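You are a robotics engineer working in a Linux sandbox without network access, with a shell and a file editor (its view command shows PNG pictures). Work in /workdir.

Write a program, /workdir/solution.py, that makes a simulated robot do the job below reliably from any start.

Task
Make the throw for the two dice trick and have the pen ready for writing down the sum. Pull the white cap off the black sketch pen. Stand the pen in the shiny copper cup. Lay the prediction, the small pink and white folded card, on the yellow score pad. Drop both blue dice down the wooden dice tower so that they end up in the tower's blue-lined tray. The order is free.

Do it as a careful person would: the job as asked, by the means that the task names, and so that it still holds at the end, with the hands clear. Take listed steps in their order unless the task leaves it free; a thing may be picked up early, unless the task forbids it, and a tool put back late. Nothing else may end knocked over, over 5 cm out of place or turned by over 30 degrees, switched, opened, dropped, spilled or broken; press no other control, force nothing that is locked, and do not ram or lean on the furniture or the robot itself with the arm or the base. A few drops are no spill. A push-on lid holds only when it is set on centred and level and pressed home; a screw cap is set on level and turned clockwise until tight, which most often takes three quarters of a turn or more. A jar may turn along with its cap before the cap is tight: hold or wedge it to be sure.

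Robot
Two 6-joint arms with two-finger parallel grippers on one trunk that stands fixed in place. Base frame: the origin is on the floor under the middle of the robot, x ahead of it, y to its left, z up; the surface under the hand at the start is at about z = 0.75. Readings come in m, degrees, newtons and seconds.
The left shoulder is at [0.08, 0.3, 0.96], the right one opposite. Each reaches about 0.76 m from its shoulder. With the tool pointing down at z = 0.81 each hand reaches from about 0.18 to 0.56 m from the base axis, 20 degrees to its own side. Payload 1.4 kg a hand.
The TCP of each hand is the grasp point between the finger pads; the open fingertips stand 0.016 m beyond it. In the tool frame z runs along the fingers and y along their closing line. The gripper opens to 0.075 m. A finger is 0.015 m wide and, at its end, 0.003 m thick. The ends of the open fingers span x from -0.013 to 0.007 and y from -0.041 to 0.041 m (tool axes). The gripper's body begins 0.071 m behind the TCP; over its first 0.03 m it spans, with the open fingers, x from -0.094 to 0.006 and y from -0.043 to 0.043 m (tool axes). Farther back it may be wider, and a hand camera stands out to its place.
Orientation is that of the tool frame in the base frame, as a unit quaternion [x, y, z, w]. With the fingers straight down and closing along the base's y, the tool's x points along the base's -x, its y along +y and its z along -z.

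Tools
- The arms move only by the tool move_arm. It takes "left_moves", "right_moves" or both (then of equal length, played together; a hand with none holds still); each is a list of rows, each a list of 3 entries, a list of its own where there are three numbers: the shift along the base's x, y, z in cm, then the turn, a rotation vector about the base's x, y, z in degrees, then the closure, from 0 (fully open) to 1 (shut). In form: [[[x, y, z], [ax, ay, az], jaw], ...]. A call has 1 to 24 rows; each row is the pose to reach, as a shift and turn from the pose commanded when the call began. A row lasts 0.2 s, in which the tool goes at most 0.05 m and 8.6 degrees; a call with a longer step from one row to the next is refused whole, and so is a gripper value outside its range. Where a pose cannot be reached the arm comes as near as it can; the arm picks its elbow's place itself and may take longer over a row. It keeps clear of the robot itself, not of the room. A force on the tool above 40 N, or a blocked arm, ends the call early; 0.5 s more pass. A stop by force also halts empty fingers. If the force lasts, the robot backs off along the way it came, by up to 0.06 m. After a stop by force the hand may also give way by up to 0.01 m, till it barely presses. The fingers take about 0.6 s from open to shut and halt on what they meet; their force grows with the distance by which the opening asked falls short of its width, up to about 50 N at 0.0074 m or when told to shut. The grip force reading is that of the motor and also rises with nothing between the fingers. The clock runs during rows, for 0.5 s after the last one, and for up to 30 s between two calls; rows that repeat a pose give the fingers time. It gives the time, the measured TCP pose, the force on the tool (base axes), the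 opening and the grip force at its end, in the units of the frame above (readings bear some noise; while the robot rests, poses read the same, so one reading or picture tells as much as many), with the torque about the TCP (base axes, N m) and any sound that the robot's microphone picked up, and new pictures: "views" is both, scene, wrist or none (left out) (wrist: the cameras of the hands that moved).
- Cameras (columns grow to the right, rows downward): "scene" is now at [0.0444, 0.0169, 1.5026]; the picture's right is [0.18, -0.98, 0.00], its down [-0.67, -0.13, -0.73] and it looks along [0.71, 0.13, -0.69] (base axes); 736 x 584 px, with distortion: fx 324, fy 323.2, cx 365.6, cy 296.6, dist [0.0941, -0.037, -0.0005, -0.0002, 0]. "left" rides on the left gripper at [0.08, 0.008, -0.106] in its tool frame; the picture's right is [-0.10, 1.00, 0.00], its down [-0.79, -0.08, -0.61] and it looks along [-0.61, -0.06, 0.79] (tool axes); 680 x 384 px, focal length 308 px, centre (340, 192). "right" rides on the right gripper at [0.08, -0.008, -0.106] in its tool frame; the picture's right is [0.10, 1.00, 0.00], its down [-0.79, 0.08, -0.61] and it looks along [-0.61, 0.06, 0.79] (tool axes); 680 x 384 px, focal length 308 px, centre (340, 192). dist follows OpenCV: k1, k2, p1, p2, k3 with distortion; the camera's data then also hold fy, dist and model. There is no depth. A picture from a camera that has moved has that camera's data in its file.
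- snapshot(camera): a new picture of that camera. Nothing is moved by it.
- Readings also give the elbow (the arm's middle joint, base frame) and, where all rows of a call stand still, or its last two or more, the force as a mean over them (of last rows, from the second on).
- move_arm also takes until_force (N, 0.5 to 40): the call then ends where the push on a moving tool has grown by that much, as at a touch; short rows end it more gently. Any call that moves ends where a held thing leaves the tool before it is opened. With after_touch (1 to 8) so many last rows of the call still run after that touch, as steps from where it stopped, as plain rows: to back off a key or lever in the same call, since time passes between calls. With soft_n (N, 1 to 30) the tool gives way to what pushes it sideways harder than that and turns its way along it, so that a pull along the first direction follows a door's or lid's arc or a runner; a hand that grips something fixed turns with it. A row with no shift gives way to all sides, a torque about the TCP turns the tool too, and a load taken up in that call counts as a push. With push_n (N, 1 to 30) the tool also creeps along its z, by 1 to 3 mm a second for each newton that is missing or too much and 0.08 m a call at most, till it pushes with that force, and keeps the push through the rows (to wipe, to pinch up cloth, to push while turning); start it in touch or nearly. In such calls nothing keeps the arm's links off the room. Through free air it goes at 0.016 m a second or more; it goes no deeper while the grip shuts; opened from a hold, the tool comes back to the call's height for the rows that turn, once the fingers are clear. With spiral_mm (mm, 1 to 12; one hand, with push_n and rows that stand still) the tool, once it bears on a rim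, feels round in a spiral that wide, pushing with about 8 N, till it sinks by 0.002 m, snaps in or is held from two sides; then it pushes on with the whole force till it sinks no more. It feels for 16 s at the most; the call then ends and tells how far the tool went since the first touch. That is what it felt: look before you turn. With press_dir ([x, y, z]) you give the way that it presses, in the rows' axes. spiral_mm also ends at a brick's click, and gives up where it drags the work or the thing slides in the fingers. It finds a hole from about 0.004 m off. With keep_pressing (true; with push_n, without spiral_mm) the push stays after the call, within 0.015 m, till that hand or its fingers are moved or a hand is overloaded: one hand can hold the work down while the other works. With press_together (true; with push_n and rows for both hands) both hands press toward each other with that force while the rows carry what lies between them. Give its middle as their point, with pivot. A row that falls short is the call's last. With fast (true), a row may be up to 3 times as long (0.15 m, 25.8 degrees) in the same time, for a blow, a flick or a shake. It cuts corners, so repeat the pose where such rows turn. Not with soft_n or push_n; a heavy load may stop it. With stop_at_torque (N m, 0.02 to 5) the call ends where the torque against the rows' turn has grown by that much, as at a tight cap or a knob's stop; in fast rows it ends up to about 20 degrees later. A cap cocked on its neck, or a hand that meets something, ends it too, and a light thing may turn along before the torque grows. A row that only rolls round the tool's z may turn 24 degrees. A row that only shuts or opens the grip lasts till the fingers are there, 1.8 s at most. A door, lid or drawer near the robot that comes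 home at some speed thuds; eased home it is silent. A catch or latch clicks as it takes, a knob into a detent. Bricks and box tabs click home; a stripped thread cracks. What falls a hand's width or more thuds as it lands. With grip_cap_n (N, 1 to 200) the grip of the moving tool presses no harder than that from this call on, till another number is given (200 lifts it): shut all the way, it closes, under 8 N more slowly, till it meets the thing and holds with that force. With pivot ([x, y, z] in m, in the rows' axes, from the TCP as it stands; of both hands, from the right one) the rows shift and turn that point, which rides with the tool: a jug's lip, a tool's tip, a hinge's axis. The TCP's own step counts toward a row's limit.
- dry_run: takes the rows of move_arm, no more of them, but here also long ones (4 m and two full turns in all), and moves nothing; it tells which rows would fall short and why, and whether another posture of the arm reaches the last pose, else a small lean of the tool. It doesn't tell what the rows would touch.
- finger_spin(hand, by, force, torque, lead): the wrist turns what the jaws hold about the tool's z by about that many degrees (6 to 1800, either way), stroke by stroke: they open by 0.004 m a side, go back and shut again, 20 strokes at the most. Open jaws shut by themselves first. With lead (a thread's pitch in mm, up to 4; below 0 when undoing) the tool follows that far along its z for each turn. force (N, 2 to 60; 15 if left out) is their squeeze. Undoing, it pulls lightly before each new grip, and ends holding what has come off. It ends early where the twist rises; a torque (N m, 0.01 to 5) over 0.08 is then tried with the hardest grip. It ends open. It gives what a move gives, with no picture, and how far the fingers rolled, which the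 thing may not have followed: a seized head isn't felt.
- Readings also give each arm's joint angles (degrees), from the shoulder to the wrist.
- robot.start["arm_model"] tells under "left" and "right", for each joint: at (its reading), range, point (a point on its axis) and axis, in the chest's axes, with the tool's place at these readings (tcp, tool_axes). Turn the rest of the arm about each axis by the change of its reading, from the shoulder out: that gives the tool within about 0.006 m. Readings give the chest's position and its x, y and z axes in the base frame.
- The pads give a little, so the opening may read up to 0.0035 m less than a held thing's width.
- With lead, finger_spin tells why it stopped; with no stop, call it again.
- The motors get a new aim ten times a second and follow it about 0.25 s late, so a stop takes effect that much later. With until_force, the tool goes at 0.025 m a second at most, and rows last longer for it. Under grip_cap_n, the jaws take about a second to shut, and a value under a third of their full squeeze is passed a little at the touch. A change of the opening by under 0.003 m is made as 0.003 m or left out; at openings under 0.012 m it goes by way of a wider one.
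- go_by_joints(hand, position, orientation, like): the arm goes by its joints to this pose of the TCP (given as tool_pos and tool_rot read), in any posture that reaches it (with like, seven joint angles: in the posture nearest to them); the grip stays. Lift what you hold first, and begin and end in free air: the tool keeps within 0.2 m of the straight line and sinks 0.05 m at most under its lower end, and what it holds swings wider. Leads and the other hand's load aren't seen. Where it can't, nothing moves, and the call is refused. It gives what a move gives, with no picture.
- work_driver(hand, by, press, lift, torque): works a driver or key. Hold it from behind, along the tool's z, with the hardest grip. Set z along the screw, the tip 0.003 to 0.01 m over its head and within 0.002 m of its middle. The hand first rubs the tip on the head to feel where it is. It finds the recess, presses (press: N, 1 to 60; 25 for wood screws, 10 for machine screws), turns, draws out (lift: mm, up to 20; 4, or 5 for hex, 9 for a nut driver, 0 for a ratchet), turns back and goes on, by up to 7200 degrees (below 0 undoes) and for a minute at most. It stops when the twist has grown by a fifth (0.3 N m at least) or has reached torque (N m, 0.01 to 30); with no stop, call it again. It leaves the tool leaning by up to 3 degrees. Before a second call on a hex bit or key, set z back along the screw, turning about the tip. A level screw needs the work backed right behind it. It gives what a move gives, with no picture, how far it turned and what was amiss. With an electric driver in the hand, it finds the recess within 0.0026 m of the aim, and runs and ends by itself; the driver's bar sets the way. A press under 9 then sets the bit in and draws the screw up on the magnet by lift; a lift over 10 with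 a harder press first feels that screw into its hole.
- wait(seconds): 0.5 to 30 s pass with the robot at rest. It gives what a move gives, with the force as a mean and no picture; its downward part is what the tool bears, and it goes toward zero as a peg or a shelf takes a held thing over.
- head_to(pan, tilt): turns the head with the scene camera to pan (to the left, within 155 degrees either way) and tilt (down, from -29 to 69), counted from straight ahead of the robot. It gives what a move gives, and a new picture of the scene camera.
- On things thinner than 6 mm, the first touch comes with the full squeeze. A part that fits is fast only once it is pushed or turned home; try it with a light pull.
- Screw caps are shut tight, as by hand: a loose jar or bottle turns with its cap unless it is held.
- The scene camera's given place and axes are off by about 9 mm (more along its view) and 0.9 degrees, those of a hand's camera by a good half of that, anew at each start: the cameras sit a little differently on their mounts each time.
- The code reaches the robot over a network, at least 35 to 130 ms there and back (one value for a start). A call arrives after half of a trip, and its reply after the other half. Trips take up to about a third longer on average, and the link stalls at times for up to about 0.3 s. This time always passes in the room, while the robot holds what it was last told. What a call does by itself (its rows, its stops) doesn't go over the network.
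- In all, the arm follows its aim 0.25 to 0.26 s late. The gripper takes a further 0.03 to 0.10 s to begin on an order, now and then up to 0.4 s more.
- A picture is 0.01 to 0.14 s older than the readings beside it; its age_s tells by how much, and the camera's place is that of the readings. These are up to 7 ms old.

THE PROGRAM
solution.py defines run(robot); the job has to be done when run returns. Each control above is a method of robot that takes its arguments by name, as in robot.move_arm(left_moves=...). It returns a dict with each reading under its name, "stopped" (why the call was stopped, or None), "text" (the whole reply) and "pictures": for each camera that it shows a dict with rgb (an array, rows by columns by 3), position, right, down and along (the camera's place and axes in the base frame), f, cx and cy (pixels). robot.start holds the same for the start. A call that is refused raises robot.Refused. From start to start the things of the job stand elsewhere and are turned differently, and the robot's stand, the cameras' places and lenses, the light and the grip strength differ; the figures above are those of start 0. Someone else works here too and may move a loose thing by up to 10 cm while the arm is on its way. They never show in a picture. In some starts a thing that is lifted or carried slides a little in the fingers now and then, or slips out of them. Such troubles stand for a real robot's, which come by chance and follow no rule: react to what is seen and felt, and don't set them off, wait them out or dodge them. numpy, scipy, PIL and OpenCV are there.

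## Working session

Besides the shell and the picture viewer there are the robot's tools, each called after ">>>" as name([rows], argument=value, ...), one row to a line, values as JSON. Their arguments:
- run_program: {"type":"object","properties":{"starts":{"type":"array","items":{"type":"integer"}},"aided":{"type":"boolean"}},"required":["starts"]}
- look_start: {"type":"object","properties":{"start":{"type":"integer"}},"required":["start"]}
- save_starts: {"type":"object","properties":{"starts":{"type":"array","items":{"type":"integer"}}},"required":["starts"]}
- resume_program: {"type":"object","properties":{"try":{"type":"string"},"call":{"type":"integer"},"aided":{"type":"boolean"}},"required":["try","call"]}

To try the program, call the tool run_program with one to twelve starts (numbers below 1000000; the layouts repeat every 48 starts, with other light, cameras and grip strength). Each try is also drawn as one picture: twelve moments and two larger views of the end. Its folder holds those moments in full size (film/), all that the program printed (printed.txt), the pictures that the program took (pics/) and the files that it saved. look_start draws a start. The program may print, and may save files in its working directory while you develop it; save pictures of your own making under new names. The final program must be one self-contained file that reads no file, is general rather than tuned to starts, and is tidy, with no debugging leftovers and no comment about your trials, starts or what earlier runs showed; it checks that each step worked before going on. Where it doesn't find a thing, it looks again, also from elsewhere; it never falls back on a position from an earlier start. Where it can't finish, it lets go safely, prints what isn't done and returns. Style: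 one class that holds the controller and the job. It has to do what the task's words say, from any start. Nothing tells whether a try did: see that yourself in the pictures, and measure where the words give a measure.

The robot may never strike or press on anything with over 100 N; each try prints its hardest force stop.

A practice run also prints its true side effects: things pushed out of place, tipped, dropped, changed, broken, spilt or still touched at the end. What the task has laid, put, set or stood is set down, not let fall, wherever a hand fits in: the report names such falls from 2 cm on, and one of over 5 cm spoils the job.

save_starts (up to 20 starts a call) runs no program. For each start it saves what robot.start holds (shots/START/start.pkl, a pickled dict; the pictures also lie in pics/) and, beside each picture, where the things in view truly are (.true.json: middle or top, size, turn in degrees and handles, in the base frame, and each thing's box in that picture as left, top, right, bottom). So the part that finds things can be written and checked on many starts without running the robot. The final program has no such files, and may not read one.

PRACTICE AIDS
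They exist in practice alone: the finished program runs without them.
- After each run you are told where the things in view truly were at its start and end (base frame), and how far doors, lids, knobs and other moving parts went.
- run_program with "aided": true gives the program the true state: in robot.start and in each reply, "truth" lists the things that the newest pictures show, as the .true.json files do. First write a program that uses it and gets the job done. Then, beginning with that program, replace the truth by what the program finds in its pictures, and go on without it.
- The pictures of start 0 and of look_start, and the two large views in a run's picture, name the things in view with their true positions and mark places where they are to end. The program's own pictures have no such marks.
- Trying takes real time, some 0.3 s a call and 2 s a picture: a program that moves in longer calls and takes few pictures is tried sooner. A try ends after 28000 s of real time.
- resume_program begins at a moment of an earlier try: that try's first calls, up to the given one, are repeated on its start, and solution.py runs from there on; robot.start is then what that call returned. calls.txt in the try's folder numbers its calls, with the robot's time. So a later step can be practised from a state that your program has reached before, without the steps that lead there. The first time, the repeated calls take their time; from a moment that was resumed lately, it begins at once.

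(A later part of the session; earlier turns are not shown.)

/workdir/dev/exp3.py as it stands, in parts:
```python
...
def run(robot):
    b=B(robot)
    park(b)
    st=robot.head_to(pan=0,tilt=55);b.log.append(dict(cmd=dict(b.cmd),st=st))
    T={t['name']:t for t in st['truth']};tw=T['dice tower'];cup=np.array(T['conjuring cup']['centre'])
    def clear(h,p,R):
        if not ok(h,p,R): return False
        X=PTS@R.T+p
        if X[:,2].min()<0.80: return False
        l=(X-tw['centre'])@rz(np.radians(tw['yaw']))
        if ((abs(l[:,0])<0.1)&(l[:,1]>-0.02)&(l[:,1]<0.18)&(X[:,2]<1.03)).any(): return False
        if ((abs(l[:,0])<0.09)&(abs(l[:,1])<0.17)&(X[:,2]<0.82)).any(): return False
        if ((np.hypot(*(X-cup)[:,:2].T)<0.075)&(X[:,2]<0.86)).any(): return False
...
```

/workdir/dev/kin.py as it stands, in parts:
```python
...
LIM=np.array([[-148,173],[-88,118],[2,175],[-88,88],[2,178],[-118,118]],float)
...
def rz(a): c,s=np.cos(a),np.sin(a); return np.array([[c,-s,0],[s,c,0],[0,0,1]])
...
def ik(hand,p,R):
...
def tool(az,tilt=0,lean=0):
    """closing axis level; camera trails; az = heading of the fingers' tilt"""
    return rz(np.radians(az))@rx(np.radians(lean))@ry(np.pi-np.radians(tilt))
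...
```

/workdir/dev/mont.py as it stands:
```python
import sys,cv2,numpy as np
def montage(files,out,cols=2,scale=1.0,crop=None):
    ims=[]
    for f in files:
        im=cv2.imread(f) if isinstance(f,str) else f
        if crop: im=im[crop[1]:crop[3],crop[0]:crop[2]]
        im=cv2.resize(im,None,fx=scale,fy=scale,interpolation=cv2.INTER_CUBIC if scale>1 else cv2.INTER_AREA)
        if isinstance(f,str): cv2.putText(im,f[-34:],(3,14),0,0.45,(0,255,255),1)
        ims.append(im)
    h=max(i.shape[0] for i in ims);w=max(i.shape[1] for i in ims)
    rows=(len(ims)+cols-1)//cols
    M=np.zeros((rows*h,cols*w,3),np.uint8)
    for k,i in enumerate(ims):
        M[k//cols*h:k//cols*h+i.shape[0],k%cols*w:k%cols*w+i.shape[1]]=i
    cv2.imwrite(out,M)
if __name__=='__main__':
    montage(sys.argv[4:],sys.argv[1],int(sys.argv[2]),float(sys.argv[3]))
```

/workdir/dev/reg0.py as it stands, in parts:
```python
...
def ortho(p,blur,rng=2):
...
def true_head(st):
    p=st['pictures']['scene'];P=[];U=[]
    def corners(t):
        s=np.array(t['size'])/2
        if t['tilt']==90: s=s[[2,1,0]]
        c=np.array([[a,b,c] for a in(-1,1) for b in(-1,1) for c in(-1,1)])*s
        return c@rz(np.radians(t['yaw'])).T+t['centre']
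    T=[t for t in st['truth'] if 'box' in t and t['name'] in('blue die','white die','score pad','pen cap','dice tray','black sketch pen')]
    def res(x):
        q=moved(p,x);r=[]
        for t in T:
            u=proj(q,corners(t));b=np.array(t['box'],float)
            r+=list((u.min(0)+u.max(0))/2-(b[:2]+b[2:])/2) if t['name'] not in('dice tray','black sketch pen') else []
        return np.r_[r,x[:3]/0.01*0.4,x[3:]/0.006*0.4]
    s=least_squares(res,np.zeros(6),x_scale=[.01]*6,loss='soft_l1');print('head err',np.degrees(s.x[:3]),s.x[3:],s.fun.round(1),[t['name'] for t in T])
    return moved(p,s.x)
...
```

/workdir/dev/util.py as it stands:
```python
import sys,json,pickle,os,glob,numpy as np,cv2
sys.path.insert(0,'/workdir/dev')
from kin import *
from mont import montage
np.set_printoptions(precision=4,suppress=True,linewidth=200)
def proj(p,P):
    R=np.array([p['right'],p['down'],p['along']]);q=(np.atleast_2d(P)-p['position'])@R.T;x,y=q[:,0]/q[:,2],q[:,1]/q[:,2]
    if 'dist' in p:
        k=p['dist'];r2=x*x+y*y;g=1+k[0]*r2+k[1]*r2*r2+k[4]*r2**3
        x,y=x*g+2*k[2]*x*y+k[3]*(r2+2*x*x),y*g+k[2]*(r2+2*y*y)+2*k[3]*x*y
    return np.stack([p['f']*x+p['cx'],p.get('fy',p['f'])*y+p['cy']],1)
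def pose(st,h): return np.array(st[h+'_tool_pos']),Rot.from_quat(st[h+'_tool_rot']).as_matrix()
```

View /workdir/view/a.png

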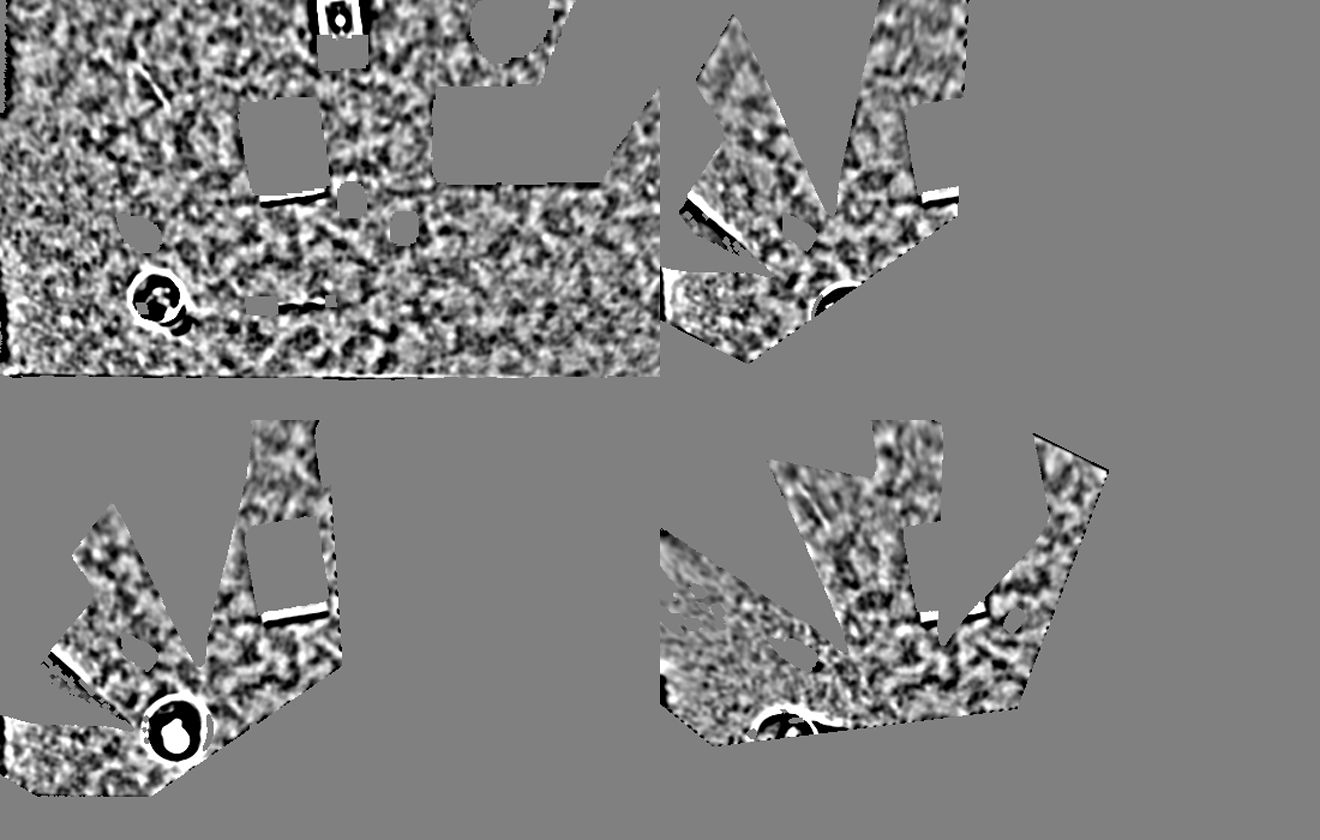

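```bash
cd /workdir/dev; cat > reach.py <<'E'
from util import *
def body(w):
    P=[]
    for s in(-1,1):
        for x,z,t in[(.007,.016,.003),(-.010,.016,.003),(-.02,0,.005),(.006,-.06,.023),(-.094,-.06,.023),(-.045,-.03,.012)]:
            P.append([x,s*(w/2+t),z])
        P+=[[.006,s*.043,-.08],[-.09,s*.043,-.08]]
    c=np.array([.08,-.008,-.106]);A=np.array([[.1,1,0],[-.79,.08,-.61],[-.61,.06,.79]])
    P+=[c+np.array([a,b,d])@A for a in(-.012,.012) for b in(-.012,.012) for d in(0,-.024)]
    for a in np.arange(0,6.28,.5): P+=[[-.044+.03*np.cos(a),.03*np.sin(a),-.19]]
    return np.array(P)
def maxr(g,zg,R,w,tipc=0.001):
    X=(body(w)-g)@R.T;z=X[:,2]+zg-0.75;tip=body(w)[:,2]>0.01
    if z[tip].min()<tipc or z[~tip].min()<0.005: return 0
    lo,hi=.55,.8
    def f(r):
        q,sl=ik('right',np.array([.06+r,-.3,zg])-R@g,R);return sl>0.002 and (q>LIM[:,0]+2).all() and (q<LIM[:,1]-2).all()
    if not f(.62): return 0
    lo=.62
    for _ in range(9):
        m=(lo+hi)/2
        if f(m): lo=m
        else: hi=m
    return lo
for name,g,zg,w,leans in[('grasp',np.array([0,0,.010]),.762,.03,[0,10,15,20,30]),('tipgrasp',np.array([0.002,0,.014]),.763,.03,[0,10,15,20,30]),('rake',np.array([0.0,0,.016]),.762,0,[45,90,135])]:
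  for L in leans:
    best=(0,)
    for az in range(-40,41,10):
        for tilt in range(30,76,2):
            for roll in ([-L,L] if name!='rake' else range(-L,L+1,15)):
                R=tool(az,tilt)@rz(np.radians(roll));r=maxr(g,zg,R,w)
                if r>best[0]: best=(round(r,4),az,tilt,roll,round(np.degrees(np.arcsin(R[2,1]))))
    print(name,L,best)
E
python3 reach.py
cat > featt.py <<'E'
from util import *
import reg0
from reg0 import *
feats={'logG':lambda f:np.log(f[...,1]+3),'logR':lambda f:np.log(f[...,0]+3),'logB':lambda f:np.log(f[...,2]+3),'R/G':lambda f:np.log((f[...,0]+3)/(f[...,1]+3)),'R-G':lambda f:np.log(np.maximum(f[...,0]-f[...,1],1)+3),'GB':lambda f:np.log(f[...,1]+f[...,2]+3),'lin':lambda f:np.log(np.maximum(f[...,0]**2.2-f[...,1]**2.2,100))}
for run in['../runs/005_start0','../runs/005_start18']:
  log=pickle.load(open(run+'/log.pkl','rb'));D=pickle.load(open(run+'/reg.pkl','rb'))
  hs=[e['st'] for e in log if 'scene' in e['st']['pictures']][0]
  L=[e['st']['pictures'][h] for e in log for h in('left','right') if h in e['st']['pictures']]
  for n,F in feats.items():
    reg0.feat=lambda f:np.stack([F(f)]*3,-1).astype(np.float32)
    Rf,Rm=ortho(hs['pictures']['scene'],0.5);o=[]
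    for d,l in list(zip(D,L))[::4]:
        p=dict(d['true']);p['rgb']=l['rgb'];f,m=ortho(p,1.2,(p['position'][2]-.75)*2.5);k=(m*Rm)>0
        c=lambda a:np.clip(a,-2*np.median(abs(a))*1.5,2*np.median(abs(a))*1.5)
        o.append(np.corrcoef(c(f[k]),c(Rf[k]))[0,1])
    print(n,np.round(o,2))
E
python3 featt.py
```

```text
grasp 0 (0.704, 0, 52, 0, 0)
grasp 10 (0.6534, 0, 38, -10, -6)
grasp 15 (0.6214, 10, 30, -15, -7)
grasp 20 (0,)
grasp 30 (0,)
tipgrasp 0 (0.7125, 0, 54, 0, 0)
tipgrasp 10 (0.7128, 0, 54, 10, 8)
tipgrasp 15 (0.7135, 0, 54, 15, 12)
tipgrasp 20 (0.7209, 10, 56, -20, -16)
tipgrasp 30 (0.7181, -10, 54, 30, 24)
rake 45 (0.7462, 10, 62, -45, -39)
rake 90 (0.7663, -10, 68, 90, 68)
rake 135 (0.7663, -10, 68, 90, 68)
logG [0.77 0.68 0.82 0.64 0.64 0.87 0.8  0.7  0.58 0.73 0.75 0.54]
logR [0.56 0.51 0.66 0.62 0.53 0.7  0.6  0.57 0.47 0.51 0.52 0.45]
logB [0.78 0.68 0.84 0.65 0.61 0.88 0.85 0.75 0.65 0.77 0.8  0.59]
R/G [0.81 0.71 0.81 0.71 0.66 0.84 0.89 0.78 0.69 0.86 0.86 0.61]
R-G [0.62 0.58 0.69 0.72 0.59 0.68 0.69 0.64 0.64 0.71 0.65 0.6 ]
GB [0.78 0.68 0.83 0.65 0.63 0.88 0.83 0.73 0.62 0.75 0.78 0.57]
lin [0.46 0.45 0.55 0.68 0.49 0.59 0.33 0.44 0.42 0.41 0.29 0.43]
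logG [0.75 0.7  0.66 0.52 0.66 0.79 0.55 0.71 0.44 0.78 0.56 0.77]
logR [0.67 0.65 0.52 0.5  0.59 0.73 0.4  0.51 0.38 0.64 0.5  0.61]
logB [0.74 0.7  0.65 0.54 0.67 0.78 0.6  0.74 0.46 0.8  0.59 0.81]
R/G [0.74 0.7  0.7  0.59 0.71 0.78 0.67 0.77 0.51 0.79 0.6  0.78]
R-G [0.62 0.6  0.54 0.6  0.62 0.68 0.52 0.58 0.46 0.61 0.51 0.6 ]
GB [0.75 0.7  0.66 0.54 0.67 0.79 0.58 0.73 0.45 0.79 0.58 0.8 ]
lin [0.59 0.55 0.4  0.58 0.59 0.69 0.27 0.32 0.35 0.43 0.46 0.35]
```

```bash
cd /workdir/dev; python3 - <<'E'
from util import *
import matplotlib
E
python3 - <<'E'
from util import *
for run in['005_start0','005_start8','005_start18']:
    log=pickle.load(open(f'../runs/{run}/log.pkl','rb'))
    for h in('left','right'):
        prev=None;E=[];Dq=[]
        for e in log:
            qc=ik(h,*e['cmd'][h])[0];qm=np.delete(e['st'][h+'_joint angles'],2)
            if prev is not None and abs(qc-prev[0]).max()>0.01: E.append(qm-qc);Dq.append(qc-prev[1])
            prev=qc,qm
        E=np.array(E);Dq=np.array(Dq)
        print(run,h)
        for nm,sel in(('up',Dq>5),('dn',Dq<-5)):
            print('  ',nm,' '.join('%5.2f±%.2f'%(np.median(E[sel[:,j],j]),E[sel[:,j],j].std()) for j in range(6)))
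        if run=='005_start0' and h=='left':
            for a,b in zip(Dq[:18],E): print(a.round(1),b.round(1))
E
```

```text
005_start0 left
   up -0.15±0.26 -0.57±0.22 -0.19±0.38 -0.20±0.53 -0.22±0.00 -0.29±0.16
   dn  0.01±0.15  0.68±0.72  0.52±0.56  0.26±0.34  0.28±0.18  0.31±0.19
[-67.7   4.2  -9.    4.5   0.    2.2] [-0.1  0.3 -0.  -0.3  0.  -0.8]
[68.3 -5.5  9.9 -4.3  0.  -1.1] [-0.2 -0.1  0.4 -0.  -0.3  0.3]
[ 39.1  59.1 -68.1  10.9   0.    1.9] [-0.5 -0.1 -1.2  1.   0.1 -0. ]
[-40.2 -11.8  12.3 -17.9   1.5  15.9] [ 0.2 -1.   0.4  0.1  0.1 -0.2]
[ 11.  -10.2  20.9  -1.6   2.9 -15.6] [ 0.3  0.7 -0.8  0.7 -0.3  0.7]
[  0.1  10.   -7.    8.  -13.3 -45.9] [-0.2 -0.7  0.7 -0.2  0.3  0.3]
[-0.1  4.4 -7.2  3.1 -0.2 -0.6] [-0.2 -0.8  1.1 -0.6  0.2  0.2]
[-1.4 -3.3  6.2 -2.3 -0.1 -1.8] [ 0.   0.8 -0.2  0.2  0.1  0.2]
[ 1.9 -1.3 -2.5  2.6 -0.3  1.7] [-0.5  1.2 -0.1  0.1  0.2 -0.5]
[ 0.5 -0.3  2.  -2.9 -0.2  0.5] [-0.4  0.4 -0.3 -0.   0.2 -0.4]
[ 13.3  -4.9  -4.1 -13.3  -3.2  -0.2] [-0.1  1.3 -0.4  0.7  0.2  0.3]
[12.8 -4.1 18.6  0.7 -0.5 94. ] [ 0.1  0.5 -0.1  0.1  0.2 -0. ]
[-37.3  -7.1  -7.9   1.1  -8.6 -94.7] [ 0.1 -0.7  0.5 -0.6  0.3  0.3]
[  5.9  24.7 -32.1  13.1  42.4  76.7] [-0.1 -0.8  0.9 -0.8 -0.2 -0.4]
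[ -0.    7.2 -13.    6.4   0.2   0.3] [-0.2 -0.4  0.2 -0.3 -0.3 -0.1]
[-1.4 -6.6 13.1 -6.5  0.  -1.6] [ 0.1  1.3 -0.5  0.4 -0.   0.3]
[ 1.6 -0.5 -4.4  4.4  0.3  1.5] [-0.5  0.1  1.1 -0.4 -0.3 -0.3]
[ 0.5 -0.3  2.6 -3.2  0.3  0.3] [-0.4  0.4 -0.2  0.3 -0.3 -0.2]
005_start0 right
   up -0.10±0.20 -0.80±0.60 -0.10±0.57 -0.51±0.71 -0.32±0.13 -0.36±0.23
   dn -0.01±0.25  0.26±0.47  0.52±0.83  0.15±0.30  0.33±0.09  0.07±0.25
005_start8 left
   up -0.13±0.18 -0.88±0.21  0.13±0.49 -0.41±0.11 -0.30±0.10 -0.43±0.19
   dn  0.20±0.15  0.49±0.37  0.80±0.57 -0.22±0.22  0.55±0.14  0.37±0.18
005_start8 right
   up -0.17±0.16 -0.52±0.30 -0.57±0.40 -0.02±0.13 -0.28±0.08 -0.24±0.20
   dn  0.10±0.11  0.69±0.32  0.38±0.44  0.33±0.30  0.24±0.29  0.30±0.07
005_start18 left
   up -0.02±0.13 -0.72±0.31 -0.14±0.49 -0.31±0.27 -0.17±0.15 -0.28±0.19
   dn  0.17±0.12  0.68±0.53  0.50±0.32  0.14±0.39  0.40±0.25  0.30±0.12
005_start18 right
   up -0.19±0.09 -0.73±0.67 -0.24±0.30 -0.35±0.20 -0.31±0.09 -0.35±0.08
   dn  0.11±0.17  0.51±0.39  0.46±0.52  0.09±0.13  0.39±0.09  0.29±0.19Traceback (most recent call last):
  File "<stdin>", line 2, in <module>
ModuleNotFoundError: No module named 'matplotlib'
```

>>> save_starts(starts=[48,49,50,51,52,53,54,55,56,57,58,59,60,61,62,63,64,65,66,67])

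```text
shots/48: start.pkl, pics/000_scene.true.json, pics/000_right.true.json, pics/000_left.true.json
shots/49: start.pkl, pics/000_scene.true.json, pics/000_right.true.json, pics/000_left.true.json
shots/50: start.pkl, pics/000_scene.true.json, pics/000_right.true.json, pics/000_left.true.json
shots/51: start.pkl, pics/000_scene.true.json, pics/000_right.true.json, pics/000_left.true.json
shots/52: start.pkl, pics/000_scene.true.json, pics/000_right.true.json, pics/000_left.true.json
shots/53: start.pkl, pics/000_scene.true.json, pics/000_right.true.json, pics/000_left.true.json
shots/54: start.pkl, pics/000_scene.true.json, pics/000_right.true.json, pics/000_left.true.json
shots/55: start.pkl, pics/000_scene.true.json, pics/000_right.true.json, pics/000_left.true.json
shots/56: start.pkl, pics/000_scene.true.json, pics/000_right.true.json, pics/000_left.true.json
shots/57: start.pkl, pics/000_scene.true.json, pics/000_right.true.json, pics/000_left.true.json
shots/58: start.pkl, pics/000_scene.true.json, pics/000_right.true.json, pics/000_left.true.json
shots/59: start.pkl, pics/000_scene.true.json, pics/000_right.true.json, pics/000_left.true.json
shots/60: start.pkl, pics/000_scene.true.json, pics/000_right.true.json, pics/000_left.true.json
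shots/61: start.pkl, pics/000_scene.true.json, pics/000_right.true.json, pics/000_left.true.json
shots/62: start.pkl, pics/000_scene.true.json, pics/000_right.true.json, pics/000_left.true.json
shots/63: start.pkl, pics/000_scene.true.json, pics/000_right.true.json, pics/000_left.true.json
shots/64: start.pkl, pics/000_scene.true.json, pics/000_right.true.json, pics/000_left.true.json
shots/65: start.pkl, pics/000_scene.true.json, pics/000_right.true.json, pics/000_left.true.json
shots/66: start.pkl, pics/000_scene.true.json, pics/000_right.true.json, pics/000_left.true.json
shots/67: start.pkl, pics/000_scene.true.json, pics/000_right.true.json, pics/000_left.true.json
```

>>> save_starts(starts=[96,97,98,99,100,101,102,103,104,105,106,107,108,109,110,111,112,113,114,115])

```text
shots/96: start.pkl, pics/000_scene.true.json, pics/000_right.true.json, pics/000_left.true.json
shots/97: start.pkl, pics/000_scene.true.json, pics/000_right.true.json, pics/000_left.true.json
shots/98: start.pkl, pics/000_scene.true.json, pics/000_right.true.json, pics/000_left.true.json
shots/99: start.pkl, pics/000_scene.true.json, pics/000_right.true.json, pics/000_left.true.json
shots/100: start.pkl, pics/000_scene.true.json, pics/000_right.true.json, pics/000_left.true.json
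shots/101: start.pkl, pics/000_scene.true.json, pics/000_right.true.json, pics/000_left.true.json
shots/102: start.pkl, pics/000_scene.true.json, pics/000_right.true.json, pics/000_left.true.json
shots/103: start.pkl, pics/000_scene.true.json, pics/000_right.true.json, pics/000_left.true.json
shots/104: start.pkl, pics/000_scene.true.json, pics/000_right.true.json, pics/000_left.true.json
shots/105: start.pkl, pics/000_scene.true.json, pics/000_right.true.json, pics/000_left.true.json
shots/106: start.pkl, pics/000_scene.true.json, pics/000_right.true.json, pics/000_left.true.json
shots/107: start.pkl, pics/000_scene.true.json, pics/000_right.true.json, pics/000_left.true.json
shots/108: start.pkl, pics/000_scene.true.json, pics/000_right.true.json, pics/000_left.true.json
shots/109: start.pkl, pics/000_scene.true.json, pics/000_right.true.json, pics/000_left.true.json
shots/110: start.pkl, pics/000_scene.true.json, pics/000_right.true.json, pics/000_left.true.json
shots/111: start.pkl, pics/000_scene.true.json, pics/000_right.true.json, pics/000_left.true.json
shots/112: start.pkl, pics/000_scene.true.json, pics/000_right.true.json, pics/000_left.true.json
shots/113: start.pkl, pics/000_scene.true.json, pics/000_right.true.json, pics/000_left.true.json
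shots/114: start.pkl, pics/000_scene.true.json, pics/000_right.true.json, pics/000_left.true.json
shots/115: start.pkl, pics/000_scene.true.json, pics/000_right.true.json, pics/000_left.true.json
```

>>> save_starts(starts=[144,145,146,147,148,149,150,151,152,153,154,155,156,157,158,159,160,161,162,163])

```text
shots/144: start.pkl, pics/000_scene.true.json, pics/000_right.true.json, pics/000_left.true.json
shots/145: start.pkl, pics/000_scene.true.json, pics/000_right.true.json, pics/000_left.true.json
shots/146: start.pkl, pics/000_scene.true.json, pics/000_right.true.json, pics/000_left.true.json
shots/147: start.pkl, pics/000_scene.true.json, pics/000_right.true.json, pics/000_left.true.json
shots/148: start.pkl, pics/000_scene.true.json, pics/000_right.true.json, pics/000_left.true.json
shots/149: start.pkl, pics/000_scene.true.json, pics/000_right.true.json, pics/000_left.true.json
shots/150: start.pkl, pics/000_scene.true.json, pics/000_right.true.json, pics/000_left.true.json
shots/151: start.pkl, pics/000_scene.true.json, pics/000_right.true.json, pics/000_left.true.json
shots/152: start.pkl, pics/000_scene.true.json, pics/000_right.true.json, pics/000_left.true.json
shots/153: start.pkl, pics/000_scene.true.json, pics/000_right.true.json, pics/000_left.true.json
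shots/154: start.pkl, pics/000_scene.true.json, pics/000_right.true.json, pics/000_left.true.json
shots/155: start.pkl, pics/000_scene.true.json, pics/000_right.true.json, pics/000_left.true.json
shots/156: start.pkl, pics/000_scene.true.json, pics/000_right.true.json, pics/000_left.true.json
shots/157: start.pkl, pics/000_scene.true.json, pics/000_right.true.json, pics/000_left.true.json
shots/158: start.pkl, pics/000_scene.true.json, pics/000_right.true.json, pics/000_left.true.json
shots/159: start.pkl, pics/000_scene.true.json, pics/000_right.true.json, pics/000_left.true.json
shots/160: start.pkl, pics/000_scene.true.json, pics/000_right.true.json, pics/000_left.true.json
shots/161: start.pkl, pics/000_scene.true.json, pics/000_right.true.json, pics/000_left.true.json
shots/162: start.pkl, pics/000_scene.true.json, pics/000_right.true.json, pics/000_left.true.json
shots/163: start.pkl, pics/000_scene.true.json, pics/000_right.true.json, pics/000_left.true.json
```

```bash
cd /workdir/dev; cat >> util.py <<'E'
SH=sorted(int(x) for x in os.listdir('/workdir/shots'))
def shot(s): return pickle.load(open(f'/workdir/shots/{s}/start.pkl','rb'))
def truth(s,cams=('scene','left','right')):
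    th={}
    for k in [x for x in SH if x%48==s%48]:
      for c in cams:
        for t in json.load(open(f'/workdir/shots/{k}/pics/000_{c}.true.json'))['things']:
            t=dict(t);t.pop('box',None);th.setdefault((t['name'],tuple(t.get('centre',t.get('top')))),t)
    out={}
    for (n,_),t in th.items(): out.setdefault(n,[]).append(t)
    return out
def boxes(s,c): return json.load(open(f'/workdir/shots/{s}/pics/000_{c}.true.json'))['things']
E
python3 - <<'E'
from util import *
print({s:len(truth(s)['dice tower']) for s in range(20)}, {s:len(truth(s)['blue die']) for s in range(20)})
ims=[];st=[]
for s in SH:
    d=shot(s);p=d['pictures']['scene']
    gx,gy=np.meshgrid(np.arange(0.85,0.25,-0.004),np.arange(0.45,-0.45,-0.004),indexing='ij')
    uv=proj(p,np.stack([gx,gy,0*gx+.75],-1).reshape(-1,3)).reshape(*gx.shape,2).astype(np.float32)
    o=cv2.remap(p['rgb'][...,::-1].copy(),uv[...,0],uv[...,1],cv2.INTER_LINEAR);cv2.putText(o,str(s),(2,12),0,.45,(0,255,255));ims.append(o)
    st.append(np.median(o[60:,80:150].reshape(-1,3),0))
st=np.array(st);o=np.argsort(st.sum(1));r=np.argsort(st[:,0]/st[:,1])
pick=list(dict.fromkeys(list(o[:9])+list(o[-9:])+list(r[:6])+list(r[-6:])))
montage([ims[k] for k in pick],'../view/a.png',6,1.1)
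print(st.min(0),st.max(0))
E
```

```text
{0: 1, 1: 1, 2: 1, 3: 1, 4: 1, 5: 1, 6: 1, 7: 1, 8: 1, 9: 1, 10: 1, 11: 1, 12: 1, 13: 1, 14: 1, 15: 1, 16: 1, 17: 1, 18: 1, 19: 1} {0: 2, 1: 2, 2: 2, 3: 2, 4: 2, 5: 2, 6: 2, 7: 2, 8: 2, 9: 2, 10: 2, 11: 2, 12: 2, 13: 2, 14: 2, 15: 2, 16: 2, 17: 2, 18: 2, 19: 2}
[29. 33. 54.] [ 64.  75. 130.]
```

View /workdir/view/a.png

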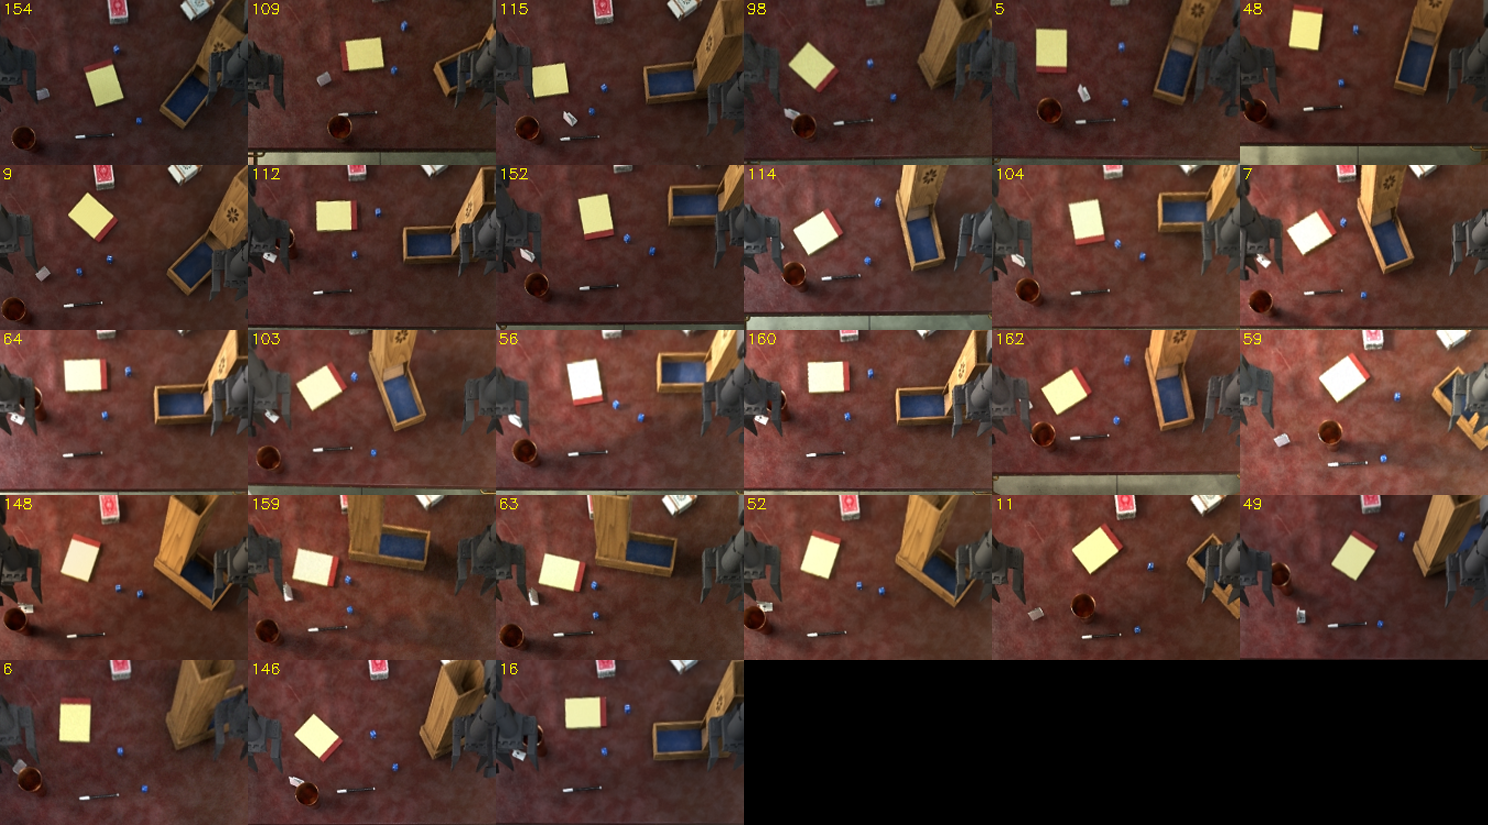

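```bash
cd /workdir/dev; python3 - <<'E'
from util import *
rows=[]
for s,c in[(109,'scene'),(59,'scene'),(2,'left'),(12,'left'),(11,'right'),(7,'left')]:
    p=shot(s)['pictures'][c];im=p['rgb']
    if c=='scene': im=cv2.resize(im[220:412,200:540],(680,384),interpolation=cv2.INTER_CUBIC)
    f=cv2.GaussianBlur(im.astype(np.float32),(0,0),0.8)+4
    a=np.log(f[...,0]/f[...,1]);b=np.log(f[...,1]/f[...,2])
    cm=lambda v,lo,hi:cv2.applyColorMap(np.clip((v-lo)/(hi-lo)*255,0,255).astype(np.uint8),cv2.COLORMAP_TURBO)
    rows+=[im[...,::-1].copy(),cm(a,-0.3,1.3),cm(b,-0.6,1.0)]
montage(rows,'../view/a.png',3,0.68)
E
```

```text
(no output)
```

View /workdir/view/a.png

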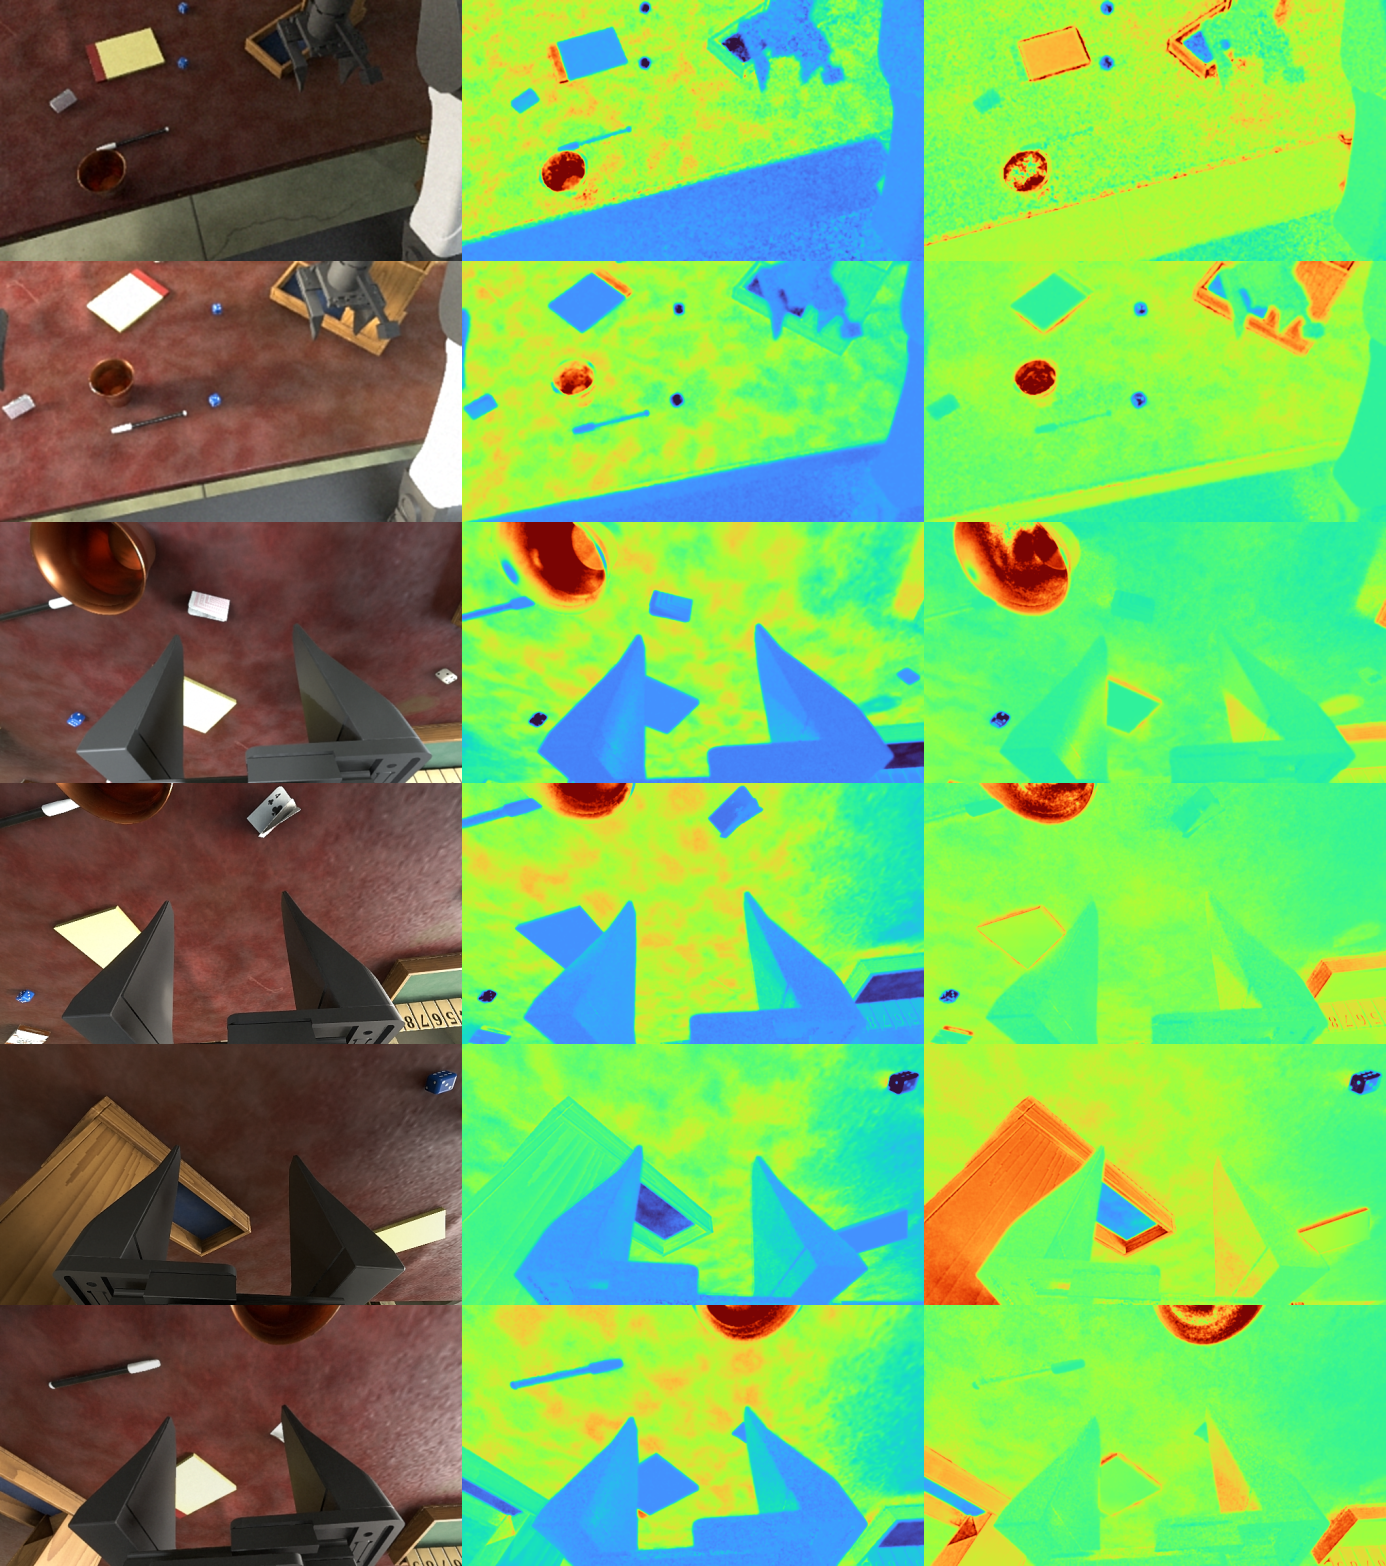

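```bash
cd /workdir/dev; cat > fing0.py <<'E'
from util import *
def chroma(rgb,s=0.8):
    f=cv2.GaussianBlur(rgb.astype(np.float32),(0,0),s)+4
    return np.log(f[...,0]/f[...,1]),np.log(f[...,1]/f[...,2])
out=[]
for h in('left','right'):
    # average neutral map on the plane x=0.006 of the tool frame
    ys,zs=np.meshgrid(np.arange(-0.08,0.08,0.00025),np.arange(0.04,-0.09,-0.00025))
    acc=[];
    for s in SH:
        d=shot(s);p=d['pictures'][h];P,R=pose(d,h)
        uv=proj(p,np.stack([0*ys+0.006,ys,zs],-1).reshape(-1,3)@R.T+P).reshape(*ys.shape,2).astype(np.float32)
        a,b=chroma(p['rgb']);m=cv2.remap(a,uv[...,0],uv[...,1],cv2.INTER_LINEAR)
        acc.append(np.clip((0.36-m)/0.2+0.5,0,1))
        if s==3: one=cv2.remap(p['rgb'][...,::-1].copy(),uv[...,0],uv[...,1],cv2.INTER_LINEAR)
    acc=np.array(acc);ref=acc.mean(0)
    W=[]
    for it in range(2):
        al=[];W=[]
        for m in acc:
            M=np.eye(2,3,dtype=np.float32);k=np.zeros(m.shape,np.uint8);k[40:300]=1
            try: _,M=cv2.findTransformECC(cv2.GaussianBlur(ref,(0,0),3),cv2.GaussianBlur(m,(0,0),3),M,cv2.MOTION_AFFINE,(3,40,1e-4),k,1)
            except: continue
            W.append(M);al.append(cv2.warpAffine(m,M,m.shape[::-1],flags=cv2.INTER_LINEAR|cv2.WARP_INVERSE_MAP))
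        Mm=np.median(W,0);ref=cv2.warpAffine(np.median(al,0).astype(np.float32),Mm,m.shape[::-1])
    print(h,len(W),Mm)
    for z in(0.018,0.016,0.014,0.012,0.010,0.005,0,-0.01,-0.02,-0.03,-0.04,-0.05,-0.055,-0.06):
        r=ref[int(round((0.04-z)/0.00025))]>0.5;e=np.flatnonzero(np.diff(r.astype(int)));print(z,(e*0.25-80).round(1))
    im=cv2.cvtColor((ref*255).astype(np.uint8),cv2.COLOR_GRAY2BGR)
    for k in range(0,640,40): cv2.line(im,(k,0),(k,640),(0,160,0));cv2.line(im,(0,k),(640,k),(0,160,0));cv2.putText(im,'%d'%(k/4-80),(k+1,10),0,.35,(0,0,255));cv2.putText(im,'%d'%(40-k/4),(1,k-1),0,.35,(0,0,255))
    out+=[im]
montage(out,'../view/a.png',2,1)
E
python3 fing0.py
```

```text
left 80 [[0.9948 0.0045 2.7197]
 [0.0064 0.9811 7.4969]]
0.018 []
0.016 []
0.014 [-41.5 -38.   37.   40. ]
0.012 [-42.  -37.   36.   40.5]
0.01 [-42.5 -36.2  35.5  40.8]
0.005 [-43.2 -34.5  34.2  41.8]
0 [-44.  -32.8  33.   42.8]
-0.01 [-46.  -30.5  31.5  44.5]
-0.02 [-49.5 -28.   29.8  48. ]
-0.03 [-53.8 -25.2  28.8  52.5]
-0.04 [-58.  -22.5  27.8  56.8]
-0.05 [-62.  -20.5  27.   60.8  70.2  74.2]
-0.055 [-63.2 -16.8  26.2  61.8  67.   76.   76.8  77.2]
-0.06 [-64.  -16.8 -16.  -15.5  25.5  75.5]
right 80 [[ 0.9843  0.0091  4.5401]
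 [ 0.0107  0.9994 10.019 ]]
0.018 [-42.2 -38.5  36.2  38.8]
0.016 [-42.8 -37.8  34.8  39.5]
0.014 [-43.  -37.2  34.   40. ]
0.012 [-43.5 -36.8  33.   40.5]
0.01 [-43.8 -36.2  32.2  41. ]
0.005 [-44.5 -35.   30.2  42. ]
0 [-45.5 -33.8  28.8  42.8]
-0.01 [-47.8 -32.2  26.2  45.5]
-0.02 [-52.5 -30.2  23.2  49.2  68.2  70. ]
-0.03 [-57.  -28.8 -28.5 -28.2  -1.5  -1.    0.2   0.5   1.    1.2   1.5   3.   12.5  13.   16.8  54.2  56.8  57.   59.   59.5  61.8  76. ]
-0.04 [-72.5 -70.2 -60.2 -24.5 -24.2 -11.5 -10.   -9.8  -8.5   1.    1.2  11.2  11.5  76. ]
-0.05 [-72.5 -68.8 -68.5  -8.5  -6.    6.2   6.5  76.5]
-0.055 [-76.   76.8]
-0.06 [-74.5  -2.8  -1.   -0.8   0.8   1.    3.    3.2   3.5  77.5]
```

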